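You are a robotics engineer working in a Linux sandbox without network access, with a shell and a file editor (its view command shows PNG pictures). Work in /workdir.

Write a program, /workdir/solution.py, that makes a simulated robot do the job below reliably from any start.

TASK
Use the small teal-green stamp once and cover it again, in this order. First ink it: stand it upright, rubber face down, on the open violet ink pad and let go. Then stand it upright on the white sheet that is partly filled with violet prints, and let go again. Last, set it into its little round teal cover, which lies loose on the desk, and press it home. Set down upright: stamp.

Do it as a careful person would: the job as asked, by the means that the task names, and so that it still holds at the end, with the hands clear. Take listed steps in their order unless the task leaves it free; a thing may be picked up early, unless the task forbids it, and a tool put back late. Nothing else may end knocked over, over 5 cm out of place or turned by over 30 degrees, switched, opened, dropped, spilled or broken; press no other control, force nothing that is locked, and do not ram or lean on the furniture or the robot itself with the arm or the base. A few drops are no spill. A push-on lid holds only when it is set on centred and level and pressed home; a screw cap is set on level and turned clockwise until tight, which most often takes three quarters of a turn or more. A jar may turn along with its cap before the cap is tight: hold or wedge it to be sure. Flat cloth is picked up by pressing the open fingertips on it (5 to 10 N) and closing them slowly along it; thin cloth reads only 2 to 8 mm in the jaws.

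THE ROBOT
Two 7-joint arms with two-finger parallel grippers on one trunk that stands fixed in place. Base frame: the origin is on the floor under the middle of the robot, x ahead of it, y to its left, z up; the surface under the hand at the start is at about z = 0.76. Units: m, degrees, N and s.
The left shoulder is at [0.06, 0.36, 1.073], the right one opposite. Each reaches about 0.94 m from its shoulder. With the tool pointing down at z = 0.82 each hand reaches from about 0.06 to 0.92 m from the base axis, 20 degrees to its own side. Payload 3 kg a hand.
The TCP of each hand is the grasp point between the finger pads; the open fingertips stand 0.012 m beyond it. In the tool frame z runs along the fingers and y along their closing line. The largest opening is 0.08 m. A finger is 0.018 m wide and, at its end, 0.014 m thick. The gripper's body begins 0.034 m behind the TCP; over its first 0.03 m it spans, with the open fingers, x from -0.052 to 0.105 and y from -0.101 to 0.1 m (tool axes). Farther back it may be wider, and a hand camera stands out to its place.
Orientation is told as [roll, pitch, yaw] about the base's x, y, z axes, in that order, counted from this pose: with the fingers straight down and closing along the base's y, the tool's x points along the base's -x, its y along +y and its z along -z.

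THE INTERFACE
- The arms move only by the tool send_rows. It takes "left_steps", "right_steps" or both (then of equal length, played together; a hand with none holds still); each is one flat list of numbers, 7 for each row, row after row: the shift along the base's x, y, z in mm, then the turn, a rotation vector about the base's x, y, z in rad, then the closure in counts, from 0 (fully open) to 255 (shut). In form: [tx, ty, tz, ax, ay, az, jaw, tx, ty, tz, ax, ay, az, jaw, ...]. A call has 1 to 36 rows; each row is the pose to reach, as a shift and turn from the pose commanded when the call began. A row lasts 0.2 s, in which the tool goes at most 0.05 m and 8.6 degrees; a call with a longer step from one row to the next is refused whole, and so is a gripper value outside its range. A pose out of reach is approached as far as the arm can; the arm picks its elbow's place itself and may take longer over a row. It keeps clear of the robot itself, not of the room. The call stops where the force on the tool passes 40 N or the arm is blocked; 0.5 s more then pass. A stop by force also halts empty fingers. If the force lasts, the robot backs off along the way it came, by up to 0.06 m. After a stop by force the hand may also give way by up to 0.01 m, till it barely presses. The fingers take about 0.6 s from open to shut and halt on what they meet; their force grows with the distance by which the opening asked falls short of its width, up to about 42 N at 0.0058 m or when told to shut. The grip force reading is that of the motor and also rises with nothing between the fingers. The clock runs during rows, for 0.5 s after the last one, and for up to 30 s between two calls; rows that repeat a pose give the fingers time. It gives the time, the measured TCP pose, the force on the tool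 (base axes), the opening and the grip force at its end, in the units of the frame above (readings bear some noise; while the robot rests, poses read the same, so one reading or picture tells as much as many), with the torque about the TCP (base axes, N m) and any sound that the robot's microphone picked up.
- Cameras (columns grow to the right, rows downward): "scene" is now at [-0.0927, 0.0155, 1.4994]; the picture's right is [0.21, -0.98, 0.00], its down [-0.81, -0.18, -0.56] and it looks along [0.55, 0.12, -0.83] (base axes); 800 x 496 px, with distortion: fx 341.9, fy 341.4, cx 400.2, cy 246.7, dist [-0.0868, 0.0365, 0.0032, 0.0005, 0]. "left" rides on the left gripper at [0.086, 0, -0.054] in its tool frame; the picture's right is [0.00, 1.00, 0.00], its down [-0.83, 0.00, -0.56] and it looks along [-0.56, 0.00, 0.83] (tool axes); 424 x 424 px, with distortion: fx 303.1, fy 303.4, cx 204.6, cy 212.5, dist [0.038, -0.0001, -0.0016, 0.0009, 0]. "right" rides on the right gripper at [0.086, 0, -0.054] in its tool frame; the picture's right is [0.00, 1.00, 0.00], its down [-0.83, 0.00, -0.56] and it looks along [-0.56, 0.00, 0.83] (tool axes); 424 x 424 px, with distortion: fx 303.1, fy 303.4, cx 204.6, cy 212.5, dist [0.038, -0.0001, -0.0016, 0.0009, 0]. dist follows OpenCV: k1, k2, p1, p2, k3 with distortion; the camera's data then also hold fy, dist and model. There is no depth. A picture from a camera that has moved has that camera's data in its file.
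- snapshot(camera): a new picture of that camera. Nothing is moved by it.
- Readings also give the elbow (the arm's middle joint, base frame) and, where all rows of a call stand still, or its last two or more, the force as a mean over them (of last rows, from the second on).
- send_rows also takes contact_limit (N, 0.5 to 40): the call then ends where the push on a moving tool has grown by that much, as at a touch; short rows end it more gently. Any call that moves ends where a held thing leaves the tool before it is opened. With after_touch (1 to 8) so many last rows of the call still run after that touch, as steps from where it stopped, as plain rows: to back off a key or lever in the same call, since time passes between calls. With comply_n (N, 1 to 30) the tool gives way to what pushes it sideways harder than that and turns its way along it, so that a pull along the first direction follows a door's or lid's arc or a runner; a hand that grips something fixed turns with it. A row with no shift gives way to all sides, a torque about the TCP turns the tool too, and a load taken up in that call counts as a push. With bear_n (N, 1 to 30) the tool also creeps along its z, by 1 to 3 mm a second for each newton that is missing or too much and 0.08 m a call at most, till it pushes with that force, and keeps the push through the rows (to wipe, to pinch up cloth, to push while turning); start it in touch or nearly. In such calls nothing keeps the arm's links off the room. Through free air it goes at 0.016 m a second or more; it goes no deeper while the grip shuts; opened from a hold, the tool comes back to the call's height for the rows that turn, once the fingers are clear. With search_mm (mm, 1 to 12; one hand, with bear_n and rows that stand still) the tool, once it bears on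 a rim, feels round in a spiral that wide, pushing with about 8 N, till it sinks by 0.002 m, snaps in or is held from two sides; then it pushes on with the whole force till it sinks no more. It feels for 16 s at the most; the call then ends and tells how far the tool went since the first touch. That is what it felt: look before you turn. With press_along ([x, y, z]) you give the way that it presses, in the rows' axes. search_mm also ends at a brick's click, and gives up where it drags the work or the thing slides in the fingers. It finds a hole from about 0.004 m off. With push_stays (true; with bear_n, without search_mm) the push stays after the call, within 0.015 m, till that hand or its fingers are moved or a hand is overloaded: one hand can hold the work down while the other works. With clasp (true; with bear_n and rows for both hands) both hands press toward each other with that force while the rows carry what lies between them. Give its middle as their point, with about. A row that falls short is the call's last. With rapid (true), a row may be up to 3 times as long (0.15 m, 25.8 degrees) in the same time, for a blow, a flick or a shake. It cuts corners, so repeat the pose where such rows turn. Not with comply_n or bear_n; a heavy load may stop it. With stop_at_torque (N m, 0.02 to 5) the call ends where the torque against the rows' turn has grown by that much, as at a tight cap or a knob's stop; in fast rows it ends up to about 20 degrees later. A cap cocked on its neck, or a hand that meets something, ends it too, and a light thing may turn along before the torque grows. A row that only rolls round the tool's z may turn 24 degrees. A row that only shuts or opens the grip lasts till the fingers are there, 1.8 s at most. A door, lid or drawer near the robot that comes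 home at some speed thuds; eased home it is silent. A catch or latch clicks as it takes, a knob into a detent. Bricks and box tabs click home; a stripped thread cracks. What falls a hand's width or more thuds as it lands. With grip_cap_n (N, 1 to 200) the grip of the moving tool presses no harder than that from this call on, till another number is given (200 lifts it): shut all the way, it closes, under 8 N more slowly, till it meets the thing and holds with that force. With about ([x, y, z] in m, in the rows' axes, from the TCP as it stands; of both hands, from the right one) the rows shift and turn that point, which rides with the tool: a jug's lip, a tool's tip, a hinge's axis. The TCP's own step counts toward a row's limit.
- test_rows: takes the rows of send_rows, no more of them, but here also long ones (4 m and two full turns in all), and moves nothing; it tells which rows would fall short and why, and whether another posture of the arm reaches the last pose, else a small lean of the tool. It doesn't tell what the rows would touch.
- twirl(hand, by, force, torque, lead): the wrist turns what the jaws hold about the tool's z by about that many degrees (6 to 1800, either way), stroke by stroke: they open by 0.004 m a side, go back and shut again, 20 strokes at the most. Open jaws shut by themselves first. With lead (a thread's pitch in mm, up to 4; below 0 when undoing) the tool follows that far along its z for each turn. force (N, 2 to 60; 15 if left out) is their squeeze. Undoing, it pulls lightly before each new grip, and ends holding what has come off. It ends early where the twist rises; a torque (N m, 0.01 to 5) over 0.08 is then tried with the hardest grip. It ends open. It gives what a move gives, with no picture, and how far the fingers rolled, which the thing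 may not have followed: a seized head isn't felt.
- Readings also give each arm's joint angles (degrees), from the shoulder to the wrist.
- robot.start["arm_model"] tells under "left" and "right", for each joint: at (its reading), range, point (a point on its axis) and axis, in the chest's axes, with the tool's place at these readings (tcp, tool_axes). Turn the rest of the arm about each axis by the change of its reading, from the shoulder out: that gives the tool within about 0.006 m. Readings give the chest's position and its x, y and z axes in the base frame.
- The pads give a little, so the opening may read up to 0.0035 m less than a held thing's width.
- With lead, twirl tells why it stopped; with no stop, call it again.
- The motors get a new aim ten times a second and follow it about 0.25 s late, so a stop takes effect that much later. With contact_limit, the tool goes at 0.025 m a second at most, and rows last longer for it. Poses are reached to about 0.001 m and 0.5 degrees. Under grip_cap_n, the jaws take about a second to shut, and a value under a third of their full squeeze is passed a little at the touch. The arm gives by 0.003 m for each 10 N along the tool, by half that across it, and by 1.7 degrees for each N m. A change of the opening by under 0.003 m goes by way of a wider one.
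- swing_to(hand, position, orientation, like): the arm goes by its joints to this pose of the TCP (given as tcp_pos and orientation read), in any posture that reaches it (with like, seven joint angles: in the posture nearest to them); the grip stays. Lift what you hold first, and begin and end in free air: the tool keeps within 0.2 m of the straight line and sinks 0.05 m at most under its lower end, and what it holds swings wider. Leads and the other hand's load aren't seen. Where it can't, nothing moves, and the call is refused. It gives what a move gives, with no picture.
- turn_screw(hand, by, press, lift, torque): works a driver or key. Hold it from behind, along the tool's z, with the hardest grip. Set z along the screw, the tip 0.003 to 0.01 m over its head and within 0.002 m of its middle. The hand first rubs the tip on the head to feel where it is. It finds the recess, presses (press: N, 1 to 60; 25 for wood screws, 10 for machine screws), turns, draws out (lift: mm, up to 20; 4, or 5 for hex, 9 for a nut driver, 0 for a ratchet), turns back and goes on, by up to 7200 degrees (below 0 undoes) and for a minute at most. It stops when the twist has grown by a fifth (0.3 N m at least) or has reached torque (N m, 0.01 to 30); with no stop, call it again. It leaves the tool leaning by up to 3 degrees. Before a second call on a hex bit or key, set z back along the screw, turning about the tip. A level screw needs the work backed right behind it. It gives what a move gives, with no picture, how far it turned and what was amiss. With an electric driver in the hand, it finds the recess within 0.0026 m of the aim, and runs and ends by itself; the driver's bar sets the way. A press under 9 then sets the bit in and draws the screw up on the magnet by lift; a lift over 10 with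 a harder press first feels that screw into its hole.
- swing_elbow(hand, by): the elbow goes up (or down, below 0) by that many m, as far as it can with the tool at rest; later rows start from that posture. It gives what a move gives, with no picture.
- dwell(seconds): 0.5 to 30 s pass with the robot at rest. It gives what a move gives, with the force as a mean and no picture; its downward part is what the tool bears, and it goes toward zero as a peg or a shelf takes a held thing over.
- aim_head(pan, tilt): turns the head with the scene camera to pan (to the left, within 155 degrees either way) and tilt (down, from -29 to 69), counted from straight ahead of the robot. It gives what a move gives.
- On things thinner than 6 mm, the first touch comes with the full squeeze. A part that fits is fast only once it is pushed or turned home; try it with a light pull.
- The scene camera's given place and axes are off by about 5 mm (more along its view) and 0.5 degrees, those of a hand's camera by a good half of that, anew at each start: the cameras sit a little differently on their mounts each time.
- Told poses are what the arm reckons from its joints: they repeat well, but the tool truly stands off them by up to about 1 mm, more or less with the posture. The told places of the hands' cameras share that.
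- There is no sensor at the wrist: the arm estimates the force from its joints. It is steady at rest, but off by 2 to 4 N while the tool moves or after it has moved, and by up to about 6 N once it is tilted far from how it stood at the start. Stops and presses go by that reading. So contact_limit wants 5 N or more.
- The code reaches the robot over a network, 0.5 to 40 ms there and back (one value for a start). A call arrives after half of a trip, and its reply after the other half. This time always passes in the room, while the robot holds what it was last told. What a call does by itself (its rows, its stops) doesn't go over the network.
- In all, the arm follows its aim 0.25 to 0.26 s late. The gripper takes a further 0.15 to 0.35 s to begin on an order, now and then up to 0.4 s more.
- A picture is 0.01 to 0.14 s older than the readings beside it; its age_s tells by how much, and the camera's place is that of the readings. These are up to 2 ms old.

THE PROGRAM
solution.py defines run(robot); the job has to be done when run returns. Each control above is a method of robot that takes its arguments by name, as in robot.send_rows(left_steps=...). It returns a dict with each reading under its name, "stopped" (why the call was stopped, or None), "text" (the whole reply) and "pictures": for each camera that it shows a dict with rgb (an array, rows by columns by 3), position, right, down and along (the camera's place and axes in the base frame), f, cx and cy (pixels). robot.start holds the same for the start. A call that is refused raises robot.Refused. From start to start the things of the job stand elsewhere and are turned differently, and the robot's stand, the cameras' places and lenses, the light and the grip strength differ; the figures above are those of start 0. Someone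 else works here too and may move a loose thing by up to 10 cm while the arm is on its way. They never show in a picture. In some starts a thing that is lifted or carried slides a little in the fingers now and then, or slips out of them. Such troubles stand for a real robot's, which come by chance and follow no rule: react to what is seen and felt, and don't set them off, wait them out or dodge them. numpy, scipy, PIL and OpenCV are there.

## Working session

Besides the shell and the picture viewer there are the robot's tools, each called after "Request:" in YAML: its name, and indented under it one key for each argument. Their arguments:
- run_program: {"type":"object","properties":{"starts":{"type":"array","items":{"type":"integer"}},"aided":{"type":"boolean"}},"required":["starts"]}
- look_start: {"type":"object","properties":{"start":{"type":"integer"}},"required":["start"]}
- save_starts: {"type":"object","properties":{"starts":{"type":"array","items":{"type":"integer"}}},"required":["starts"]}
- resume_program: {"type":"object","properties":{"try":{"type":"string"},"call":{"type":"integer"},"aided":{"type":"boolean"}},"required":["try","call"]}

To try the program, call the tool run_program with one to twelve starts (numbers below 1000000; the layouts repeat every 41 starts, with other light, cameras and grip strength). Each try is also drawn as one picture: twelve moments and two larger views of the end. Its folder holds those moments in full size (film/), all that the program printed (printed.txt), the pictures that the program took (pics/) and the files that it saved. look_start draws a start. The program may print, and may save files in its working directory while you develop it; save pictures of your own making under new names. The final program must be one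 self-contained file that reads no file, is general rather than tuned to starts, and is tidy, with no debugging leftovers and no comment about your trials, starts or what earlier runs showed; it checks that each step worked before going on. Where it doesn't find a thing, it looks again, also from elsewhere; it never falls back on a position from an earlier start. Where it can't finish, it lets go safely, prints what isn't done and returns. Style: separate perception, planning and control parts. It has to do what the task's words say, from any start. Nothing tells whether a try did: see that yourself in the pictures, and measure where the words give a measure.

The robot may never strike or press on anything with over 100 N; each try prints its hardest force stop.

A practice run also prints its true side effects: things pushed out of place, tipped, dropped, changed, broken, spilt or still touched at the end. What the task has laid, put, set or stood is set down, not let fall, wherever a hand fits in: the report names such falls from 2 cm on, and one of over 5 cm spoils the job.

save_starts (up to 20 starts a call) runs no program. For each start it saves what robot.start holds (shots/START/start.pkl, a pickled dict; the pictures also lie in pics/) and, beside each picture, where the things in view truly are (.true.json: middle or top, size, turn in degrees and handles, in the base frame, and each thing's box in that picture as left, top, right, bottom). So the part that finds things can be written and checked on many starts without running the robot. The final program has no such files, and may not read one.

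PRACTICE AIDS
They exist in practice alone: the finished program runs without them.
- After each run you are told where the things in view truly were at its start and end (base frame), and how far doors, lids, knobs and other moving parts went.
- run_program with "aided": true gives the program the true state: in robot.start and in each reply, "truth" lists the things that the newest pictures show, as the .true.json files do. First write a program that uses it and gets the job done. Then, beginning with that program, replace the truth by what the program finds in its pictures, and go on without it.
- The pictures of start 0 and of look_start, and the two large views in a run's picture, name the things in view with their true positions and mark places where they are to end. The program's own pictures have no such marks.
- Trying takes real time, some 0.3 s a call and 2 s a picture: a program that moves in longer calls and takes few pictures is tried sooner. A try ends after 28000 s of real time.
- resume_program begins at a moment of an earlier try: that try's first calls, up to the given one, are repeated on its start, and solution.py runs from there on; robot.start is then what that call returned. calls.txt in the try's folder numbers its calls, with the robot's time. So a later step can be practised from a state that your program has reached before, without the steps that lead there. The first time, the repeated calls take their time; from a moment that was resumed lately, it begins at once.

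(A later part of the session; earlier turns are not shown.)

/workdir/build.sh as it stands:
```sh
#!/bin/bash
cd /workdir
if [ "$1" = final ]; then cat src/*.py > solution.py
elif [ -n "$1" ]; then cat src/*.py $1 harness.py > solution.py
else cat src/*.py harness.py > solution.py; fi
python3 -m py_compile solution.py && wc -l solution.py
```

```bash
cd /workdir && cat src/60_plan.py
```

```text
# ----------------------------------------------------------------------------
# Planning: clear paths
# A path is an array of poses, joined by straight lines.
# ----------------------------------------------------------------------------
LOW_THINGS = 0.013          # anything flat may lie anywhere on the desk, up to this height
WALL_DOUBT = 0.012
AMPLE_MARGIN = 0.04
UNREACHED = -9.0
CRUISE_HEIGHT = 0.10
HOVER = 0.055
GRASP_HEIGHT = 0.030
CARRY_HEIGHTS = (0.031, 0.062)      # the stamp clears the low things even when it has slid down in the fingers
YAWS = np.arange(-270.0, 271.0, 15.0)
GRASP_PITCHES = (0.0, 18.0, -18.0, -25.0, 32.0, 44.0)
RIGHTING_GRASPS = ((180.0, -22.0, 58.0), (0.0, 41.0, -36.0))      # facing, and the pitches that the desk allows
RELAYING_PITCHES = (0.0, 18.0, -18.0, 32.0, 41.0)
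TURNING_LIFTS = (0.02, 0.047)
EASY_REACH = 0.55


class Obstacles:
    """The desk with its walls, and a map of the heights of the tall things on it."""

    def __init__(self, desk, patch=None, heights=None):
        self.desk = desk
        self.patch = patch or Patch.covering(desk.corners(SURVEY_WIDTH), 0.004)
        self.heights = np.zeros((self.patch.rows, self.patch.cols)) if heights is None else heights
        if self.heights.any():
            cells, nearest = ndimage.distance_transform_edt(self.heights == 0, return_indices=True)
            self.distance, self.top = cells * self.patch.cell, DESK_Z + self.heights[tuple(nearest)]
        else:
            self.distance, self.top = np.ones_like(self.heights), self.heights

    def changed(self, place, radius, height):
        """The same with another height inside a circle."""
        inside = apart(self.patch.places(), place) < radius
        return Obstacles(self.desk, self.patch, np.where(inside, height, self.heights))

    def to_tall_things(self, points, spread=0.0):
        """Distance from the tall things, taken as that much wider."""
        row, col = (np.clip(np.round(i).astype(int), 0, n - 1)
                    for i, n in zip(self.patch.index(points), self.heights.shape))
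        return np.hypot(*np.maximum([self.distance[row, col] - spread, points[..., 2] - self.top[row, col]], 0))

    def hazard(self, paths):
        """How much of each path runs where a dropped stamp may leave the desk or end up hard to get at."""
        points = np.linspace(paths[:, :-1, :3], paths[:, 1:, :3], 12) * [1, 1, 0]
        rooms = np.array([(self.desk.local(points)[0] - self.desk.near) / 0.12, self.desk.room(points) / 0.12,
                          self.to_tall_things(points) / 0.08])
        return ((np.maximum(1 - rooms, 0) ** 2).sum(0).mean(0) * apart(paths[:, :-1], paths[:, 1:])).sum(1)

    def margin(self, centres, radii, tips):
        """Free room around sets of balls. The first few, the tips, may come down to the desk."""
        walls = self.desk.room(centres) - radii - WALL_DOUBT
        things = 2.5 * (self.to_tall_things(centres, BALL_GAP * (np.arange(len(radii)) >= tips)) - radii)
        floor = 3.0 * (centres[..., 2] - radii - DESK_Z - LOW_THINGS)[:, tips:]
        return np.minimum(np.minimum(walls, things).min(1), floor.min(1))


def leg_lengths(paths):
    """How long each straight piece takes, in full-speed rows."""
    legs = np.diff(paths, axis=-2)
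    return np.maximum(np.linalg.norm(legs[..., :3], axis=-1) / 0.04, np.linalg.norm(legs[..., 3:], axis=-1) / 8.0)


def as_paths(*poses):
    return np.stack(np.broadcast_arrays(*poses), -2)


def placed(poses, position):
    return np.concatenate([np.broadcast_to(position, poses[..., :3].shape), poses[..., 3:]], -1)


def raised(poses, z):
    return shifted(poses, np.maximum(z - poses[..., 2:3], 0) * UP)


def hang(opening):
    """How far the foot of the tapered stamp is below the TCP, as told by its width between the fingers."""
    heights, radii = STAMP_PROFILE[STAMP_PROFILE[:, 0] >= 0.02][::-1].T
    return GRASP_HEIGHT + np.interp(opening / 2, radii, heights) - heights[-1]


def much_alike(poses, pose):
    """Which poses are within a finger's width and about 20 degrees of a given one."""
    return (apart(poses, pose) < 0.015) & ((tool_axes(poses) * tool_axes(pose)).sum((1, 2)) > 2.88)


def risk(margin):
    return np.where(margin > 0, 60 * (1 - np.minimum(margin / AMPLE_MARGIN, 1)) ** 2, np.inf)


@dataclass(frozen=True)
class Hold:
    """How to take the stamp."""
    approach: np.ndarray        # path that ends over the grasp
    grasp: np.ndarray
    opening: float
    joints: np.ndarray          # the arm's posture at the grasp
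    cost: float


@dataclass(frozen=True)
class Carry:
    """How to take the stamp and move it."""
    hold: Hold
    transfer: np.ndarray        # path of the lifted stamp
    goal: np.ndarray            # where its foot is to be
    cost: float


def cheapest(carries):
    return min(filter(None, carries), key=lambda carry: carry.cost, default=None)


class Planner:
    """Chooses paths for one arm, as it stands, by following them with a model of the arm."""

    def __init__(self, arm, joints, pose, opening, obstacles, failed_grasps=()):
        self.arm, self.joints, self.pose, self.obstacles = arm, joints, pose, obstacles
        self.fingers, self.hang, self.failed_grasps = finger_balls(opening), hang(opening), failed_grasps

    def margins(self, q, frames, tips, obstacles):
        room = obstacles.margin(*self.arm.balls(frames, tips), len(tips))
        return np.minimum(room, AMPLE_MARGIN * (self.arm.slack(q) - 1) / 12)

    def trace(self, q, paths, tips, obstacles):
        """The postures at the ends of paths, and the margins on the way and at the ends.

        A path that begins in a tight spot is judged by how much tighter it gets.
        """
        q = np.broadcast_to(q, (len(paths), 7)).copy()
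        last = self.margins(q, self.arm.forward(q), tips, obstacles)
        credit, least = np.maximum(0.004 - last, 0), np.full(len(q), AMPLE_MARGIN)
        live = np.ones(len(q), bool)
        for begin, end, length in zip(paths[:, :-1].swapaxes(0, 1), paths[:, 1:].swapaxes(0, 1), leg_lengths(paths).T):
            count = np.ceil(1.4 * length)
            for step in range(1, int(count.max(initial=0)) + 1):
                on = np.flatnonzero(live & (step <= count))
                if len(on):
                    poses = begin[on] + (step / count[on])[:, None] * (end - begin)[on]
                    q[on], frames, miss = self.arm.follow(q[on], poses, 6 if step == 1 else 2)
                    live[on] = miss < 0.002
                    last[on] = self.margins(q[on], frames, tips, obstacles)
                    least[on] = np.minimum(least[on], last[on] + credit[on])
        return q, np.where(live, least, UNREACHED), np.where(live, last, UNREACHED)

    def is_clear(self, *poses):
        return self.trace(self.joints, as_paths(self.pose, *poses)[None], self.fingers, self.obstacles)[1][0] > 0

    def ways(self, goals):
        """Paths to the goals: straight over the top, then with the turn made early, late or at roomy places."""
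        desk = self.obstacles.desk
        start = np.broadcast_to(self.pose, goals.shape)
        first, last = raised(start, DESK_Z + CRUISE_HEIGHT), raised(goals, DESK_Z + CRUISE_HEIGHT)
        ahead, left = desk.local(self.pose[:3])
        aside = min(left, desk.wall - 0.3)
        beside, inner, behind, outer = (desk.place(a, b, max(first[0, 2], DESK_Z + height)) for a, b, height in (
            (ahead, aside, 0.2), (desk.near + 0.1, aside, 0.2),
            (desk.near - 0.20, left, 0.34), (desk.near - 0.16, aside, 0.34)))
        middles = [(first, last), (placed(goals, first[:, :3]), last), (first, placed(start, last[:, :3])),
                   (placed(start, beside), placed(goals, beside)), (placed(start, inner), placed(goals, inner)),
                   (placed(goals, inner), last), (placed(start, inner), last),
                   (placed(start, behind), placed(start, outer))]
        return np.array([as_paths(start, first, *middle, last, goals) for middle in middles])

    def reach(self, goals):
        """For each goal the best path, the posture at its end and its cost."""
        ways = self.ways(goals)
        length = leg_lengths(ways).sum(-1)
        q, cost = np.zeros(length.shape + (7,)), np.full(length.shape, np.inf)
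        q[0], least, last = self.trace(self.joints, ways[0], self.fingers, self.obstacles)
        cost[0] = length[0] + risk(least)
        hopeful = length + np.where(last == UNREACHED, 0, risk(last)) < cost[0] - 2
        hopeful[0] = False
        hopeful &= self.arm.may_reach(goals)
        q[hopeful], least, _ = self.trace(self.joints, ways[hopeful], self.fingers, self.obstacles)
        cost[hopeful] = length[hopeful] + risk(least)
        best = np.argmin(cost, 0), np.arange(len(goals))
        return ways[best], q[best], cost[best]

    def route(self, goals, dislike=0.0):
        """The path to the best of some goals, or None."""
        paths, _, cost = self.reach(goals)
        cost = cost + dislike
        return paths[np.argmin(cost)] if np.isfinite(cost).any() else None

    def route_to_view(self, point, distance, lean=10.0, turn=0.0):
        """A path to a pose whose camera sees the point from that distance, or None.

        It looks about lean degrees off the vertical, and turn degrees off the way from the shoulder.
        """
        yaw = bearing(point - self.arm.shoulder) + turn
        leans, offs = (a.ravel() for a in np.meshgrid(lean + np.arange(0, 37, 12), np.arange(-105, 106, 15)))
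        turns = make_poses(np.zeros(3), yaw + offs, CAMERA_LEAN - leans)
        along = np.array([-np.sin(np.radians(CAMERA_LEAN)), 0, np.cos(np.radians(CAMERA_LEAN))])
        goals = shifted(turns, point - tool_axes(turns) @ (CAMERA_IN_TOOL + distance * along))
        return self.route(goals, 0.6 * (leans - lean) + 0.3 * np.abs(offs))

    def route_to_rest(self, outward):
        """A path to a high pose in front of the shoulder, as nearly that far to the arm's own side as it can be."""
        offs = np.arange(0.0, 0.36, 0.07)
        places = self.arm.shoulder + [0.36, 0, 0.03] + np.outer(self.arm.side * (outward - offs), [0, 1, 0])
        return self.route(make_poses(places, 0.0), 150 * offs)

    def stances(self, grasps, opening, around):
        """Approach paths, postures and costs of some poses that hold the stamp."""
        hovers = shifted(grasps, HOVER * UP)
        paths, q, cost = self.reach(hovers)
        for failed in self.failed_grasps:
            cost[much_alike(grasps, failed)] = np.inf
        on = np.isfinite(cost)
        q[on], least, _ = self.trace(q[on], as_paths(hovers, grasps)[on], finger_balls(opening), around)
        cost[on] += risk(least)
        return paths, q, cost

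    def transfers(self, q, grasps, ends, around):
        """For each pair of grasp and end pose the best way between them, and its cost.

        The stamp stays low and over open desk where it can, so that little comes of a slip.
        """
        sideways = np.cross(UP, unit(ends[0, :3] - grasps[0, :3] + 1e-6))
        detours = np.array([(share, turned, aside) for share in (0.3, 0.7) for turned in (share, 0.0, 1.0)
                            for aside in (0.0, -0.05, 0.05, -0.1, 0.1, -0.16, 0.16)])
        pair = np.repeat(np.arange(len(grasps)), len(detours))
        share, turned, aside = np.tile(detours, (len(grasps), 1)).T[..., None]
        first, change = grasps[pair], (ends - grasps)[pair]
        middles = placed(first + turned * change, (first + share * change)[:, :3] + aside * sideways)
        stamp = Piece(STAMP, grasps[0, :3] - self.hang * UP, UP)
        tips = np.vstack([finger_balls(0.02), stamp_balls(stamp, grasps[0])])
        for height in CARRY_HEIGHTS:
            lifted = raised(as_paths(grasps[pair], middles, ends[pair]), DESK_Z + height + self.hang)
            paths = np.concatenate([grasps[pair, None], lifted, ends[pair, None]], 1)
            _, least, _ = self.trace(q[pair], paths, tips, around)
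            cost = leg_lengths(paths).sum(1) + risk(least) + 250 * around.hazard(lifted)
            if np.isfinite(cost).any():
                break
        best = np.argmin(cost.reshape(len(grasps), -1), 1) + len(detours) * np.arange(len(grasps))
        return lifted[best], cost[best] + 1000 * (height - CARRY_HEIGHTS[0])

    def carrying(self, foot, goal, pitch, around):
        """The best way to bring the stamp from foot to goal with the hand at a given pitch, or None."""
        grasps, ends = (make_poses(place + GRASP_HEIGHT * UP, YAWS, pitch) for place in (foot, goal))
        approaches, q, pick_cost = self.stances(grasps, GRASP_OPENING, around)
        if np.isinf(pick_cost).all():
            return None
        ways, _, place_cost = self.stances(ends, GRASP_OPENING, around)
        if np.isinf(place_cost).all():
            return None
        place_cost = place_cost - leg_lengths(ways).sum(1)
        guess = pick_cost[:, None] + place_cost + np.abs(YAWS[:, None] - YAWS) / 8.0
        picks, places = np.unravel_index(np.argsort(guess, None)[:min(12, np.isfinite(guess).sum())], guess.shape)
        transfers, costs = self.transfers(q[picks], grasps[picks], ends[places], around)
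        return cheapest(Carry(Hold(approaches[i], grasps[i], GRASP_OPENING, q[i], pick_cost[i]), transfer, goal,
                              pick_cost[i] + cost + place_cost[j] + abs(pitch))
                        for i, j, transfer, cost in zip(picks, places, transfers, costs) if cost < np.inf)

    def carry(self, foot, goal, around):
        """The best way to bring the stamp from foot to goal, or None. Around leaves the stamp out."""
        best = None
        for pitch in GRASP_PITCHES:
            if best and best.cost - sum(leg_lengths(p).sum() for p in (best.hold.approach, best.transfer)) < abs(pitch):
                break
            best = cheapest([best, self.carrying(foot, goal, pitch, around)])
        return best

    def holds(self, stamp, facing, pitches, around):
        """The ways to take the fallen stamp with the hand's yaw that far from its axis."""
        grasps, opening = fallen_grasps(stamp, facing, pitches)
        return [Hold(approach, grasp, opening, q, cost)
                for grasp, approach, q, cost in zip(grasps, *self.stances(grasps, opening, around)) if cost < np.inf]

    def turning(self, stamp, hold, tip, swings, spots, around):
        """The best way to tip the fallen stamp up, swing it round and put it down on one of some spots, or None."""
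        grasp, held = hold.grasp, in_tool(stamp, hold.grasp)
        forward = heading(grasp[3]) @ heading(bearing(stamp.axis))
        turns = make_poses(np.zeros(3), grasp[3] + swings, grasp[4] - forward * tip)
        turns = np.array([resting_pose(pose, held, np.zeros(3)) for pose in turns])
        turn, spot, late = (a.ravel() for a in np.indices((len(turns), len(spots), 2)))
        ends = shifted(turns[turn], spots[spot])
        middles = np.where(late[:, None], ends * [1, 1, 1, 1, 0, 0] + grasp * [0, 0, 0, 0, 1, 1], (grasp + ends) / 2)
        tips = np.vstack([finger_balls(hold.opening), stamp_balls(stamp, grasp)])
        topples = spots[spot] + 0.06 * heading(bearing(stamp.axis) + swings[turn])
        drawbacks = 40 * ~around.desk.holds(topples, 0.02) + 100 * apart(spots[spot], stamp.middle)
        for lift in TURNING_LIFTS:
            lifted = shifted(as_paths(grasp, middles, ends), lift * UP)
            paths = as_paths(grasp, *lifted.swapaxes(0, 1), ends)
            _, least, _ = self.trace(hold.joints, paths, tips, around)
            cost = leg_lengths(paths).sum(1) + risk(least) + drawbacks + 2000 * lift
            if np.isfinite(cost).any():
                best = np.argmin(cost)
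                return Carry(hold, lifted[best], spots[spot[best]], hold.cost + cost[best])
        return None

    def righting(self, stamp, spots, around):
        """The best way to turn the fallen stamp up so far that it settles on its face, or None."""
        ways, swings = [], np.arange(-180.0, 181.0, 15.0)
        for facing, pitch, utmost in RIGHTING_GRASPS:
            tip = min(stamp.tilt, abs(utmost - pitch))
            if stamp.tilt - tip < SELF_RIGHTING:
                ways += [self.turning(stamp, hold, tip, swings, spots, around)
                         for hold in self.holds(stamp, facing, [pitch], around)]
        return cheapest(ways)

    def relaying(self, stamp, spots, around):
        """A way to lay the fallen stamp flat with its top toward the shoulder, where it can be righted; or None."""
        tip = stamp.tilt - LYING_TILT
        holds = [hold for facing in range(0, 360, 30 if abs(tip) < 25 else 180)
                 for hold in self.holds(stamp, facing, RELAYING_PITCHES, around)]
        holds.sort(key=lambda hold: hold.cost + abs(hold.grasp[4]) + 1000 * hold.opening)
        for spot in spots:
            inward = bearing(self.arm.shoulder - spot)
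            laid = lying(stamp, spot, inward)
            alike = apart(laid.middle, stamp.middle) < 0.02 and laid.axis @ stamp.axis > 0.96
            if holds and not alike and self.righting(laid, spot[None], around):
                swings = inward - bearing(stamp.axis) + np.array([-360.0, 0.0, 360.0])
                places = np.array([[*laid.foot[:2], spot[2]]])
                best = cheapest(self.turning(stamp, hold, tip, swings, places, around) for hold in holds[:8])
                if best:
                    return best
        return None

    def rescue(self, stamp, clearings, around):
        """The best next move for the fallen stamp, where it lies or on a clearing near by; or None."""
        room = np.minimum(around.desk.room(clearings) / 2, around.to_tall_things(clearings))
        drawbacks = (apart(clearings, stamp.middle) + 3 * np.abs(apart(clearings, self.arm.shoulder) - EASY_REACH)
                     - 5 * np.minimum(room, 0.12))
        spots = np.vstack([righting_spot(stamp), clearings[np.argsort(drawbacks)[:18:3]]])
        return self.righting(stamp, spots, around) or self.relaying(stamp, spots, around)

    def onward(self, goal):
        """The path that takes the lifted stamp to over a goal, or None."""
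        turns = shifted(self.pose, goal + self.hang * UP - self.pose[:3])
        for turn in (0.0, 30.0, 60.0, 100.0, 150.0):
            ends = turns + make_poses(np.zeros(3), np.unique([-turn, turn]))
            paths, cost = self.transfers(np.tile(self.joints, (len(ends), 1)), np.tile(self.pose, (len(ends), 1)),
                                         ends, self.obstacles)
            if np.isfinite(cost).any():
                return paths[np.argmin(cost)]
        return None


def stamp_balls(stamp, grasp):
    held = in_tool(stamp, grasp)
    return with_radius(held.foot + np.outer([0.008, 0.022], held.axis), 0.013)


def in_tool(piece, pose):
    return piece.moved(tool_axes(pose).T, -pose[:3] @ tool_axes(pose))


def in_base(piece, pose):
    return piece.moved(tool_axes(pose), pose[:3])


def fallen_grasps(stamp, facing, pitches):
    """Poses that grip the fallen stamp across its neck, or else about its middle, and the opening that they need."""
    point, clearance = (stamp.middle, 0.006) if facing % 180 else (stamp.foot + GRASP_HEIGHT * stamp.axis, 0.008)
    yaws = (bearing(stamp.axis) + facing) % 360 - np.array([[360.0], [0.0]])
    poses = make_poses(point, yaws, np.array(pitches)).reshape(-1, 6)
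    tools = tool_axes(poses)
    poses = shifted(poses, tools[..., 2] / tools[:, 2:, 2] * clearance * np.sin(np.radians(stamp.tilt)))
    x, y, z = np.moveaxis((stamp.surface.reshape(-1, 3) - poses[:, None, :3]) @ tools, -1, 0)
    return poses, 2 * np.abs(y[(np.abs(x) < 0.012) & (z < 0.014)]).max() + 0.011


def righting_spot(stamp):
    """A flat place for the fallen stamp to stand: where it lies, or downhill from what it is propped on."""
    if abs(stamp.tilt - LYING_TILT) < 1:
        return np.append(stamp.middle[:2], stamp.level)
    downhill = heading(bearing(stamp.axis)) * (-1 if 45 < stamp.tilt < LYING_TILT else 1)
    return np.append(stamp.middle[:2], stamp.level) + 0.04 * downhill


def resting_pose(pose, held, place):
    """The pose, turned like a given one, that has the held stamp all but down, with its foot over a place."""
    stamp = in_base(held, pose)
    return shifted(pose, place + 0.002 * UP - np.append(stamp.foot[:2], stamp.level))


def upright_pose(pose, held, foot):
    """The pose nearest to a given one that has the held stamp upright with its foot at a point."""
    axis = tool_axes(pose) @ held.axis
    about = np.cross(axis, UP)
    tool = Rotation.from_rotvec(unit(about + 1e-12) * np.arccos(np.clip(axis[2], -1, 1))).as_matrix() @ tool_axes(pose)
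    yaw, pitch, roll = Rotation.from_matrix(tool @ TOOL_DOWN).as_euler("ZYX", degrees=True)
    return make_poses(foot - tool @ held.foot, yaw + 360 * round((pose[3] - yaw) / 360), pitch, roll)


def peeking_pose(pose):
    """A pose close by from which the camera sees, past the held stamp, what lies under this one."""
    return shifted(pose, (0.006 + 0.0007 * max(pose[4], 0)) * heading(pose[3]))
```

```bash
cd /workdir && cat src/00_head.py src/45_things.py && cat harness.py && ./build.sh
```

```text
"""Ink the teal stamp, print it on the sheet and press it into its cover.

The file has four parts: perception (pictures to places), planning (places to
arm paths), control (paths to robot calls) and the job that strings them together.
Lengths are in metres and angles in degrees, in the robot's base frame.
"""
from dataclasses import dataclass, replace

import cv2
import numpy as np
from scipy import ndimage
from scipy.optimize import least_squares
from scipy.spatial.transform import Rotation

# ----------------------------------------------------------------------------
# What is known beforehand: the desk's height and the shapes of the things
# ----------------------------------------------------------------------------
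DESK_Z = 0.76
WALL_OVERHANG = 0.06       # the side wall begins this far before the desk's near edge
UP = np.array([0.0, 0.0, 1.0])

# Bodies of revolution, as (height over the foot, radius).
STAMP_PROFILE = np.array([
    (0.0, 8.6), (2.0, 9.9), (4.0, 12.1), (6.0, 12.7), (8.0, 12.75), (10.0, 12.1), (13.0, 11.0),
    (16.0, 10.2), (20.0, 9.3), (26.0, 8.4), (33.0, 7.5), (38.6, 7.0), (39.3, 6.6)]) / 1000
COVER_PROFILE = np.array([(0.0, 12.5), (2.9, 12.8), (5.7, 12.85)]) / 1000
INKED_HEIGHT = 0.012       # up to here the inked stamp has the pad's colour
STAIN_BLUENESS = 0.22      # teal that is bluer than this has ink on it
LYING_TILT = 101.0         # of the stamp's axis, when it lies on its side
SELF_RIGHTING = 26.0       # from this tilt it still drops back on its face
COVER_FLOOR = 0.002        # the stamp's foot is this high when it is pressed home
COVER_SEAT = 0.003         # and this high when it stands loose in the cover
COVER_RIM = 0.006
COVERED_PROFILE = np.vstack([COVER_PROFILE, STAMP_PROFILE[STAMP_PROFILE[:, 0] > 0.003] + (COVER_FLOOR, 0)])
PAD_SIZE = (0.095, 0.064)
PAD_HEIGHT = 0.012
SHEET_SIZE = (0.297, 0.210)
SURVEY_WIDTH = 1.0


class Trouble(Exception):
    """A step cannot go on in the way that it was begun."""
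    weight = 1


class Blocked(Trouble):
    """The arm has met something where it had reckoned with free air."""
    weight = 2


class DeadEnd(Trouble):
    """Trouble that another attempt is unlikely to get past."""
    weight = 4


def unit(v):
    return v / np.linalg.norm(v, axis=-1, keepdims=True)


def heading(degrees):
    """Level unit vectors that point the given way."""
    a = np.radians(degrees)
    return np.stack([np.cos(a), np.sin(a), np.zeros_like(a)], -1)


def bearing(v):
    return np.degrees(np.arctan2(v[..., 1], v[..., 0]))


def apart(a, b):
    """The distance between points as seen from above."""
    return np.linalg.norm(a[..., :2] - b[..., :2], axis=-1)


# ----------------------------------------------------------------------------
# Perception: the things of the job, as last seen
# Each has a place (None while it is lost) and finds itself anew in views.
# ----------------------------------------------------------------------------
class Thing:
    name = ""
    place = None

    def find(self, views, desk):
        """Updates the place from some views; False if they don't show the thing."""
        raise NotImplementedError

    def bears(self, stamp):
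        """Whether the stamp stands where it is meant to stand on this thing."""
        return not stamp.fallen and apart(stamp.foot, self.place) < 0.015 and abs(stamp.foot[2] - self.place[2]) < 0.004


class TealThing(Thing):
    shape = None
    piece = None

    def find(self, views, desk):
        piece = (self.piece and follow_piece(views[-1], self.piece)) or find_piece(views, desk, self.shape)
        self.piece = piece or self.piece
        return piece is not None


class Stamp(TealThing):
    name = "the teal stamp"
    shape = STAMP

    @property
    def place(self):
        return self.piece and self.piece.foot


class Cover(TealThing):
    name = "the teal cover"
    shape = COVER

    @property
    def place(self):
        return self.piece and self.piece.foot + COVER_FLOOR * UP

    def is_exposed(self, view):
        """Whether a view would show a fair part of it, if it is still in its place."""
        inside = self.piece.silhouette(view)
        return view.clear[inside].sum() > 0.3 * inside.sum()

    def hidden_in(self, view):
        return view.without([self.piece.middle + 1.15 * (self.piece.surface - self.piece.middle)])


class LostStamp(Stamp):
    """The stamp while nothing is known of its pose. It takes two views to find it."""

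    def __init__(self, cover):
        self.cover = cover

    def find(self, views, desk):
        stamp = find_fallen_stamp([self.cover.hidden_in(view) for view in views], desk)
        self.piece = stamp and settled(stamp, self.cover.piece)
        return stamp is not None


class Pad(Thing):
    name = "the violet ink pad"

    def find(self, views, desk):
        pad = find_pad(views, Patch.covering(desk.corners(SURVEY_WIDTH), 0.002))
        if pad:
            self.place = pad.centre + PAD_HEIGHT * UP
        return pad is not None


class Sheet(Thing):
    name = "the printed sheet"
    prints = None

    def find(self, views, desk):
        if self.place is not None and on_sheet(views[-1], self.place):
            return True
        found = find_sheet(views, Patch.covering(desk.corners(SURVEY_WIDTH), 0.003))
        if found:
            self.prints, self.place = found
        return found is not None




# ---- practice only ----
import pickle as _pickle, time as _time, traceback as _traceback
np.set_printoptions(precision=1, suppress=True, linewidth=200)
_REC = [None]
_DBG = open('debug.txt', 'w'); _print = print
def _dbg(x): _print(x, file=_DBG, flush=True)
def print(x): _dbg(x); (None if x.startswith('Done') else _print('%d %s' % (len(_REC[0].log) - 1, x)))
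class _Recorder:
    def __init__(s, robot):
        s._r = robot; s.start = robot.start; s.Refused = robot.Refused; s.log = [('start', {}, s._strip(robot.start))]
        s.truth = {}; s._note(robot.start)
    def _strip(s, reply):
        r = dict(reply); r['pictures'] = {c: {k: v for k, v in p.items() if k != 'rgb'} for c, p in reply.get('pictures', {}).items()}
        return r
    def _note(s, reply):
        t = reply.get('truth') or []
        for x in (t['things'] if isinstance(t, dict) else t): s.truth[x['name']] = x
    def __getattr__(s, name):
        f = getattr(s._r, name)
        def call(**k):
            r = f(**k); s.log.append((name, k, s._strip(r))); s._note(r)
            extra = [x for x in r['text'].split('\n') if x.startswith(('heard', 'stopped')) or 'reach' in x]
            if extra and name != 'swing_elbow': _dbg('   [%d %s] %s' % (len(s.log) - 1, name, ' | '.join(x[:90] for x in extra)))
            return r
        return call
def _err(piece, name):
    t = _REC[0].truth.get(name)
    return '' if not t or piece is None else 'err %s true tilt %s' % (1000 * (piece.middle - t['centre']), t.get('tilt'))
def _wrap(cls, name, after):
    f = getattr(cls, name)
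    def g(self, *a, **k):
        r = f(self, *a, **k); _dbg('  %3d %s %s' % (len(_REC[0].log) - 1, name, after(self, r, *a))); return r
    setattr(cls, name, g)
def _held(j, r):
    s = j.carried
    return 'foot %s axis %s sup %.2f open %.1f z %.1f tilt %.1f %s' % (1000 * j.held.foot, 57.3 * j.held.axis[:2], s.support, 1000 * j.hand.reading('opening'), 1000 * (s.foot[2] - DESK_Z), s.tilt, _err(s, 'teal smile stamp'))
_wrap(Job, 'look_holding', _held)
_wrap(Job, 'calibrate', lambda j, r, *a: None if j.hand.correction is None else 1000 * j.hand.correction)
_wrap(Job, 'plan_carry', lambda j, c, t: '%s pitch %d>%d yaw %d>%d z %.3f cost %d' % (j.hand.name, c.transfer[0, 4], c.transfer[-1, 4], c.transfer[0, 3], c.transfer[-1, 3], c.transfer[0, 2], c.cost))
Stamp.find = Cover.find = TealThing.find
_wrap(Stamp, 'find', lambda s, r, *a: 'stamp %s' % r + (' %s tilt %d sup %.2f %s' % (1000 * s.place, s.piece.tilt, s.piece.support, _err(s.piece, 'teal smile stamp')) if r else ''))
_wrap(LostStamp, 'find', lambda s, r, *a: 'lost %s' % r + (' %s tilt %d level %.0f %s' % (1000 * s.place, s.piece.tilt, 1000 * (s.piece.level - DESK_Z), _err(s.piece, 'teal smile stamp')) if r else ''))
_wrap(Cover, 'find', lambda s, r, *a: 'cover %s' % r + (' %s sup %.2f %s' % (1000 * s.place, s.piece.support, _err(s.piece, 'cover of the teal stamp')) if r else ''))
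_wrap(Pad, 'find', lambda s, r, *a: 'pad %s' % r + (' %s' % (1000 * s.place) if r else ''))
_wrap(Sheet, 'find', lambda s, r, *a: 'sheet %s' % r + (' %s' % (1000 * s.place) if r else ''))
_wrap(Hand, 'touch_down', lambda h, r, *a: '%s z %.1f F %s' % (r, 1000 * (h.pose[2] - DESK_Z), h.reading('ft_force')))
_wrap(Hand, 'dab', lambda h, r, *a: '%s z %.1f F %s' % (r, 1000 * (h.pose[2] - DESK_Z), _REC[0].log[-2][2].get(h.name + '_ft_force')))
_run = run
def run(robot):
    rec = _REC[0] = _Recorder(robot); t = _time.process_time()
    try: _run(rec)
    except Exception: print(_traceback.format_exc())
    finally:
        print('calls, pictures %d, cpu %.0f' % (sum(n == 'snapshot' for n, _, _ in rec.log), _time.process_time() - t))
        _pickle.dump(rec.log, open('log.pkl', 'wb'))
2016 solution.py
```

Request:
run_program:
  starts: [136,137,138,139,140,141,142,143,144,145,146,147]
  aided: true

```text
start 136: the program ran to its end; ended at 150 s after 77 calls; force stops 0; side effects: none; picture: runs/043_start136/film.png
truly, at the start (base frame, m): teal smile stamp middle [0.552, 0.303, 0.78], turned 54.0 degrees; violet ink pad middle [0.532, 0.036, 0.766], turned 75.0 degrees; half stamped sheet middle [0.623, -0.141, 0.76], its own corners [[0.463, -0.055, 0.76], [0.489, -0.264, 0.76], [0.784, -0.227, 0.76], [0.758, -0.019, 0.761]], 100% lying open; cover of the teal stamp middle [0.879, 0.15, 0.763], turned 162.0 degrees; pink wink stamp middle [0.638, -0.015, 0.782], turned -50.0 degrees; cream heart stamp middle [0.671, -0.009, 0.782], turned -100.0 degrees; cover of the pink stamp middle [0.638, -0.015, 0.763], turned -50.0 degrees; cover of the cream stamp middle [0.671, -0.009, 0.763], turned -100.0 degrees; lid of the violet ink pad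 middle [0.7, 0.25, 0.766], turned -90.0 degrees
truly, at the end (base frame, m): teal smile stamp middle [0.88, 0.149, 0.782], turned 25.0 degrees; violet ink pad middle [0.533, 0.035, 0.766], turned 75.0 degrees; half stamped sheet middle [0.629, -0.14, 0.76], its own corners [[0.469, -0.054, 0.76], [0.495, -0.263, 0.76], [0.789, -0.226, 0.76], [0.763, -0.017, 0.761]], 100% lying open; cover of the teal stamp middle [0.88, 0.149, 0.763], turned 162.0 degrees; lid of the red ink pad middle [0.54, -0.68, 0.77], turned -86.0 degrees; red ink pad middle [0.54, -0.678, 0.766], turned -86.0 degrees; lid of the violet ink pad middle [0.7, 0.25, 0.766], turned -90.0 degrees
77 calls, pictures 24, cpu 19

start 137: the program ran to its end; ended at 170 s after 85 calls; force stops 0; side effects: none; picture: runs/043_start137/film.png
truly, at the start (base frame, m): teal smile stamp middle [0.66, 0.29, 0.78], turned -26.0 degrees; violet ink pad middle [0.546, 0.146, 0.766], turned -133.0 degrees; half stamped sheet middle [0.673, -0.141, 0.76], its own corners [[0.513, -0.055, 0.76], [0.539, -0.264, 0.76], [0.834, -0.227, 0.76], [0.808, -0.019, 0.761]], 100% lying open; cover of the teal stamp middle [0.889, 0.222, 0.763], turned -163.0 degrees; lid of the violet ink pad middle [0.75, 0.25, 0.766], turned -90.0 degrees; pink wink stamp middle [0.688, -0.015, 0.782], turned -50.0 degrees; cream heart stamp middle [0.721, -0.009, 0.782], turned -100.0 degrees; cover of the pink stamp middle [0.688, -0.015, 0.763], turned -50.0 degrees; cover of the cream stamp middle [0.721, -0.009, 0.763], turned -100.0 degrees
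truly, at the end (base frame, m): teal smile stamp middle [0.89, 0.222, 0.782], turned -67.0 degrees; violet ink pad middle [0.546, 0.145, 0.766], turned -133.0 degrees; half stamped sheet middle [0.671, -0.141, 0.76], its own corners [[0.509, -0.059, 0.76], [0.539, -0.266, 0.76], [0.833, -0.223, 0.76], [0.803, -0.016, 0.761]], 100% lying open; cover of the teal stamp middle [0.89, 0.222, 0.763], turned -163.0 degrees; lid of the red ink pad middle [0.59, -0.68, 0.77], turned -86.0 degrees; red ink pad middle [0.59, -0.678, 0.766], turned -86.0 degrees
23 Trying to ink the stamp: the stamp is not where it was.
85 calls, pictures 27, cpu 22

start 138: the program ran to its end; ended at 152 s after 78 calls; force stops 0; side effects: none; picture: runs/043_start138/film.png
truly, at the start (base frame, m): teal smile stamp middle [0.835, 0.232, 0.78], turned 11.0 degrees; violet ink pad middle [0.522, 0.245, 0.766], turned 168.0 degrees; half stamped sheet middle [0.673, -0.091, 0.76], its own corners [[0.513, -0.005, 0.76], [0.539, -0.214, 0.76], [0.834, -0.177, 0.76], [0.808, 0.031, 0.761]], 100% lying open; cover of the teal stamp middle [0.576, 0.06, 0.763], turned 33.0 degrees; lid of the violet ink pad middle [0.75, 0.3, 0.766], turned -90.0 degrees; pink wink stamp middle [0.688, 0.035, 0.782], turned -50.0 degrees; cream heart stamp middle [0.721, 0.041, 0.782], turned -100.0 degrees; cover of the pink stamp middle [0.688, 0.035, 0.763], turned -50.0 degrees; cover of the cream stamp middle [0.721, 0.041, 0.763], turned -100.0 degrees
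truly, at the end (base frame, m): teal smile stamp middle [0.576, 0.06, 0.782], turned 11.0 degrees; violet ink pad middle [0.523, 0.246, 0.766], turned 168.0 degrees; half stamped sheet middle [0.673, -0.092, 0.76], its own corners [[0.513, -0.005, 0.76], [0.538, -0.214, 0.76], [0.833, -0.178, 0.76], [0.808, 0.031, 0.761]], 100% lying open; cover of the teal stamp middle [0.576, 0.06, 0.763], turned 33.0 degrees; lid of the red ink pad middle [0.59, -0.63, 0.77], turned -86.0 degrees; red ink pad middle [0.59, -0.628, 0.766], turned -86.0 degrees; lid of the green ink pad middle [0.585, -0.75, 0.77], turned -93.0 degrees; green ink pad middle [0.585, -0.748, 0.766], turned -93.0 degrees
78 calls, pictures 24, cpu 21

start 139: the program ran to its end; ended at 189 s after 99 calls; force stops 0; side effects: none; picture: runs/043_start139/film.png
truly, at the start (base frame, m): teal smile stamp middle [0.813, 0.143, 0.78], turned 16.0 degrees; violet ink pad middle [0.57, 0.291, 0.766], turned -37.0 degrees; half stamped sheet middle [0.623, -0.141, 0.76], its own corners [[0.463, -0.055, 0.76], [0.489, -0.264, 0.76], [0.784, -0.227, 0.76], [0.758, -0.019, 0.761]], 100% lying open; cover of the teal stamp middle [0.82, -0.071, 0.763], turned 112.0 degrees; pink wink stamp middle [0.638, -0.015, 0.782], turned -50.0 degrees; cream heart stamp middle [0.671, -0.009, 0.782], turned -100.0 degrees; lid of the violet ink pad middle [0.7, 0.25, 0.766], turned -90.0 degrees; cover of the pink stamp middle [0.638, -0.015, 0.763], turned -50.0 degrees; cover of the cream stamp middle [0.671, -0.009, 0.763], turned -100.0 degrees
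truly, at the end (base frame, m): teal smile stamp middle [0.82, -0.071, 0.782], turned -42.0 degrees; violet ink pad middle [0.571, 0.291, 0.766], turned -37.0 degrees; half stamped sheet middle [0.624, -0.138, 0.76], its own corners [[0.466, -0.05, 0.76], [0.487, -0.258, 0.76], [0.783, -0.227, 0.76], [0.761, -0.019, 0.761]], 100% lying open; cover of the teal stamp middle [0.82, -0.071, 0.763], turned 112.0 degrees; lid of the red ink pad middle [0.54, -0.68, 0.77], turned -86.0 degrees; red ink pad middle [0.54, -0.678, 0.766], turned -86.0 degrees; lid of the violet ink pad middle [0.7, 0.25, 0.766], turned -90.0 degrees
47 Trying to stamp the sheet: the left arm was stopped in row 8 (left hand): the held thing left the tool; the commanded pose is now the measured one.
99 calls, pictures 30, cpu 23

start 140: the program ran to its end; ended at 233 s after 118 calls; force stops 0; side effects: none; picture: runs/043_start140/film.png
truly, at the start (base frame, m): teal smile stamp middle [0.591, 0.332, 0.78], turned -90.0 degrees; violet ink pad middle [0.489, 0.193, 0.766], turned 52.0 degrees; half stamped sheet middle [0.623, -0.141, 0.76], its own corners [[0.463, -0.055, 0.76], [0.489, -0.264, 0.76], [0.784, -0.227, 0.76], [0.758, -0.019, 0.761]], 100% lying open; cover of the teal stamp middle [0.59, 0.173, 0.763], turned -72.0 degrees; pink wink stamp middle [0.638, -0.015, 0.782], turned -50.0 degrees; cream heart stamp middle [0.671, -0.009, 0.782], turned -100.0 degrees; cover of the pink stamp middle [0.638, -0.015, 0.763], turned -50.0 degrees; cover of the cream stamp middle [0.671, -0.009, 0.763], turned -100.0 degrees
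truly, at the end (base frame, m): teal smile stamp middle [0.59, 0.173, 0.782], turned -117.0 degrees; violet ink pad middle [0.49, 0.193, 0.766], turned 52.0 degrees; half stamped sheet middle [0.624, -0.14, 0.76], its own corners [[0.463, -0.054, 0.76], [0.489, -0.262, 0.76], [0.784, -0.225, 0.76], [0.758, -0.017, 0.761]], 100% lying open; cover of the teal stamp middle [0.59, 0.173, 0.763], turned -72.0 degrees; lid of the red ink pad middle [0.54, -0.68, 0.77], turned -86.0 degrees; red ink pad middle [0.54, -0.678, 0.766], turned -86.0 degrees; lid of the violet ink pad middle [0.7, 0.25, 0.766], turned -90.0 degrees
49 Trying to stamp the sheet: the left arm was stopped in row 7 (left hand): the held thing left the tool; the commanded pose is now the measured one.
118 calls, pictures 34, cpu 23

start 141: the program ran to its end; ended at 154 s after 78 calls; force stops 0; side effects: none; picture: runs/043_start141/film.png
truly, at the start (base frame, m): teal smile stamp middle [0.757, 0.329, 0.78], turned -55.0 degrees; violet ink pad middle [0.564, 0.219, 0.766], turned 122.0 degrees; half stamped sheet middle [0.623, -0.141, 0.76], its own corners [[0.463, -0.055, 0.76], [0.489, -0.264, 0.76], [0.784, -0.227, 0.76], [0.758, -0.019, 0.761]], 100% lying open; cover of the teal stamp middle [0.856, 0.078, 0.763], turned -153.0 degrees; pink wink stamp middle [0.638, -0.015, 0.782], turned -50.0 degrees; cream heart stamp middle [0.671, -0.009, 0.782], turned -100.0 degrees; cover of the pink stamp middle [0.638, -0.015, 0.763], turned -50.0 degrees; cover of the cream stamp middle [0.671, -0.009, 0.763], turned -100.0 degrees; lid of the violet ink pad middle [0.7, 0.25, 0.766], turned -90.0 degrees
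truly, at the end (base frame, m): teal smile stamp middle [0.856, 0.077, 0.782], turned -118.0 degrees; violet ink pad middle [0.565, 0.219, 0.766], turned 122.0 degrees; half stamped sheet middle [0.622, -0.141, 0.76], its own corners [[0.462, -0.054, 0.76], [0.487, -0.262, 0.76], [0.782, -0.228, 0.76], [0.757, -0.019, 0.761]], 100% lying open; cover of the teal stamp middle [0.856, 0.077, 0.763], turned -153.0 degrees; lid of the red ink pad middle [0.54, -0.68, 0.77], turned -86.0 degrees; red ink pad middle [0.54, -0.678, 0.766], turned -86.0 degrees; lid of the violet ink pad middle [0.7, 0.25, 0.766], turned -90.0 degrees
78 calls, pictures 24, cpu 22

start 142: the program ran to its end; ended at 155 s after 77 calls; force stops 0; side effects: none; picture: runs/043_start142/film.png
truly, at the start (base frame, m): teal smile stamp middle [0.729, 0.234, 0.78], turned 178.0 degrees; violet ink pad middle [0.604, 0.3, 0.766], turned -24.0 degrees; half stamped sheet middle [0.673, -0.091, 0.76], its own corners [[0.513, -0.005, 0.76], [0.539, -0.214, 0.76], [0.834, -0.177, 0.76], [0.808, 0.031, 0.761]], 100% lying open; cover of the teal stamp middle [0.887, 0.224, 0.763], turned 39.0 degrees; pink wink stamp middle [0.688, 0.035, 0.782], turned -50.0 degrees; cover of the pink stamp middle [0.688, 0.035, 0.763], turned -50.0 degrees; cream heart stamp middle [0.721, 0.041, 0.782], turned -100.0 degrees; lid of the violet ink pad middle [0.75, 0.3, 0.766], turned -90.0 degrees
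truly, at the end (base frame, m): teal smile stamp middle [0.888, 0.223, 0.782], turned -147.0 degrees; violet ink pad middle [0.605, 0.3, 0.766], turned -24.0 degrees; half stamped sheet middle [0.673, -0.091, 0.76], its own corners [[0.513, -0.005, 0.76], [0.539, -0.214, 0.76], [0.834, -0.177, 0.76], [0.808, 0.031, 0.761]], 100% lying open; cover of the teal stamp middle [0.888, 0.223, 0.763], turned 39.0 degrees; lid of the red ink pad middle [0.59, -0.63, 0.77], turned -86.0 degrees; red ink pad middle [0.59, -0.628, 0.766], turned -86.0 degrees; lid of the green ink pad middle [0.585, -0.75, 0.77], turned -93.0 degrees
77 calls, pictures 24, cpu 21

start 143: the program ran to its end; ended at 144 s after 77 calls; force stops 0; side effects: none; picture: runs/043_start143/film.png
truly, at the start (base frame, m): teal smile stamp middle [0.583, 0.124, 0.78], turned -21.0 degrees; violet ink pad middle [0.488, 0.051, 0.766], turned -177.0 degrees; half stamped sheet middle [0.623, -0.141, 0.76], its own corners [[0.463, -0.055, 0.76], [0.489, -0.264, 0.76], [0.784, -0.227, 0.76], [0.758, -0.019, 0.761]], 100% lying open; cover of the teal stamp middle [0.593, 0.18, 0.763], turned 94.0 degrees; lid of the violet ink pad middle [0.7, 0.25, 0.766], turned -90.0 degrees; pink wink stamp middle [0.638, -0.015, 0.782], turned -50.0 degrees; cream heart stamp middle [0.671, -0.009, 0.782], turned -100.0 degrees; cover of the pink stamp middle [0.638, -0.015, 0.763], turned -50.0 degrees; cover of the cream stamp middle [0.671, -0.009, 0.763], turned -100.0 degrees
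truly, at the end (base frame, m): teal smile stamp middle [0.593, 0.18, 0.782], turned -21.0 degrees; violet ink pad middle [0.488, 0.051, 0.766], turned -177.0 degrees; half stamped sheet middle [0.609, -0.131, 0.76], its own corners [[0.463, -0.022, 0.76], [0.457, -0.232, 0.76], [0.754, -0.24, 0.76], [0.76, -0.03, 0.761]], 100% lying open; cover of the teal stamp middle [0.593, 0.18, 0.763], turned 94.0 degrees; lid of the red ink pad middle [0.54, -0.68, 0.77], turned -86.0 degrees; red ink pad middle [0.54, -0.678, 0.766], turned -86.0 degrees; lid of the violet ink pad middle [0.7, 0.25, 0.766], turned -90.0 degrees
77 calls, pictures 24, cpu 20

start 144: the program ran to its end; ended at 209 s after 108 calls; force stops 0; side effects: none; picture: runs/043_start144/film.png
truly, at the start (base frame, m): teal smile stamp middle [0.617, 0.327, 0.78], turned 131.0 degrees; violet ink pad middle [0.632, 0.248, 0.766], turned 73.0 degrees; half stamped sheet middle [0.673, -0.141, 0.76], its own corners [[0.513, -0.055, 0.76], [0.539, -0.264, 0.76], [0.834, -0.227, 0.76], [0.808, -0.019, 0.761]], 100% lying open; cover of the teal stamp middle [0.818, 0.103, 0.763], turned -135.0 degrees; pink wink stamp middle [0.688, -0.015, 0.782], turned -50.0 degrees; cover of the pink stamp middle [0.688, -0.015, 0.763], turned -50.0 degrees; cream heart stamp middle [0.721, -0.009, 0.782], turned -100.0 degrees
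truly, at the end (base frame, m): teal smile stamp middle [0.818, 0.103, 0.782], turned 119.0 degrees; violet ink pad middle [0.633, 0.247, 0.766], turned 73.0 degrees; half stamped sheet middle [0.672, -0.141, 0.76], its own corners [[0.512, -0.054, 0.76], [0.537, -0.263, 0.76], [0.832, -0.228, 0.76], [0.807, -0.019, 0.761]], 100% lying open; cover of the teal stamp middle [0.818, 0.103, 0.763], turned -135.0 degrees; lid of the red ink pad middle [0.59, -0.68, 0.77], turned -86.0 degrees; red ink pad middle [0.59, -0.678, 0.766], turned -86.0 degrees
24 Trying to ink the stamp: the stamp is not where it was.
58 Trying to stamp the sheet: the left arm was stopped in row 18 (left hand): the held thing left the tool; the commanded pose is now the measured one.
108 calls, pictures 35, cpu 24

start 145: the program ran to its end; ended at 149 s after 78 calls; force stops 0; side effects: none; picture: runs/043_start145/film.png
truly, at the start (base frame, m): teal smile stamp middle [0.58, 0.115, 0.78], turned 78.0 degrees; violet ink pad middle [0.489, 0.245, 0.766], turned 47.0 degrees; half stamped sheet middle [0.623, -0.141, 0.76], its own corners [[0.463, -0.055, 0.76], [0.489, -0.264, 0.76], [0.784, -0.227, 0.76], [0.758, -0.019, 0.761]], 100% lying open; cover of the teal stamp middle [0.704, 0.045, 0.763], turned 150.0 degrees; pink wink stamp middle [0.638, -0.015, 0.782], turned -50.0 degrees; cover of the pink stamp middle [0.638, -0.015, 0.763], turned -50.0 degrees; cream heart stamp middle [0.671, -0.009, 0.782], turned -100.0 degrees; cover of the cream stamp middle [0.671, -0.009, 0.763], turned -100.0 degrees; lid of the violet ink pad middle [0.7, 0.25, 0.766], turned -90.0 degrees
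truly, at the end (base frame, m): teal smile stamp middle [0.705, 0.046, 0.782], turned 95.0 degrees; violet ink pad middle [0.49, 0.245, 0.766], turned 47.0 degrees; half stamped sheet middle [0.623, -0.141, 0.76], its own corners [[0.463, -0.055, 0.76], [0.488, -0.263, 0.76], [0.783, -0.227, 0.76], [0.758, -0.019, 0.761]], 100% lying open; cover of the teal stamp middle [0.705, 0.046, 0.763], turned 150.0 degrees; lid of the red ink pad middle [0.54, -0.68, 0.77], turned -86.0 degrees; red ink pad middle [0.54, -0.678, 0.766], turned -86.0 degrees; lid of the violet ink pad middle [0.7, 0.25, 0.766], turned -90.0 degrees
78 calls, pictures 24, cpu 21

start 146: the program ran to its end; ended at 161 s after 84 calls; force stops 0; side effects: none; picture: runs/043_start146/film.png
truly, at the start (base frame, m): teal smile stamp middle [0.732, 0.23, 0.78], turned 82.0 degrees; violet ink pad middle [0.555, 0.083, 0.766], turned 83.0 degrees; half stamped sheet middle [0.673, -0.091, 0.76], its own corners [[0.513, -0.005, 0.76], [0.539, -0.214, 0.76], [0.834, -0.177, 0.76], [0.808, 0.031, 0.761]], 100% lying open; cover of the teal stamp middle [0.867, 0.172, 0.763], turned -41.0 degrees; pink wink stamp middle [0.688, 0.035, 0.782], turned -50.0 degrees; cover of the pink stamp middle [0.688, 0.035, 0.763], turned -50.0 degrees; cream heart stamp middle [0.721, 0.041, 0.782], turned -100.0 degrees; cover of the cream stamp middle [0.721, 0.041, 0.763], turned -100.0 degrees; lid of the violet ink pad middle [0.75, 0.3, 0.766], turned -90.0 degrees
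truly, at the end (base frame, m): teal smile stamp middle [0.868, 0.172, 0.782], turned 81.0 degrees; violet ink pad middle [0.555, 0.082, 0.766], turned 83.0 degrees; half stamped sheet middle [0.673, -0.091, 0.76], its own corners [[0.513, -0.005, 0.76], [0.539, -0.214, 0.76], [0.834, -0.177, 0.76], [0.808, 0.031, 0.761]], 100% lying open; cover of the teal stamp middle [0.868, 0.172, 0.763], turned -41.0 degrees; lid of the red ink pad middle [0.59, -0.63, 0.77], turned -86.0 degrees; red ink pad middle [0.59, -0.628, 0.766], turned -86.0 degrees; lid of the green ink pad middle [0.585, -0.75, 0.77], turned -93.0 degrees
84 calls, pictures 26, cpu 22

start 147: the program ran to its end; ended at 149 s after 77 calls; force stops 0; side effects: none; picture: runs/043_start147/film.png
truly, at the start (base frame, m): teal smile stamp middle [0.752, 0.138, 0.78], turned -133.0 degrees; violet ink pad middle [0.577, 0.149, 0.766], turned -32.0 degrees; half stamped sheet middle [0.673, -0.191, 0.76], its own corners [[0.513, -0.105, 0.76], [0.539, -0.314, 0.76], [0.834, -0.277, 0.76], [0.808, -0.069, 0.761]], 100% lying open; cover of the teal stamp middle [0.773, 0.069, 0.763], turned 170.0 degrees; lid of the violet ink pad middle [0.75, 0.2, 0.766], turned -90.0 degrees; pink wink stamp middle [0.688, -0.065, 0.782], turned -50.0 degrees; cover of the pink stamp middle [0.688, -0.065, 0.763], turned -50.0 degrees; cream heart stamp middle [0.721, -0.059, 0.782], turned -100.0 degrees
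truly, at the end (base frame, m): teal smile stamp middle [0.773, 0.069, 0.782], turned -132.0 degrees; violet ink pad middle [0.578, 0.149, 0.766], turned -32.0 degrees; half stamped sheet middle [0.671, -0.189, 0.76], its own corners [[0.511, -0.102, 0.76], [0.535, -0.31, 0.76], [0.83, -0.277, 0.76], [0.806, -0.068, 0.761]], 100% lying open; cover of the teal stamp middle [0.773, 0.069, 0.763], turned 170.0 degrees; lid of the red ink pad middle [0.59, -0.73, 0.77], turned -86.0 degrees; red ink pad middle [0.59, -0.728, 0.766], turned -86.0 degrees
77 calls, pictures 24, cpu 20
```

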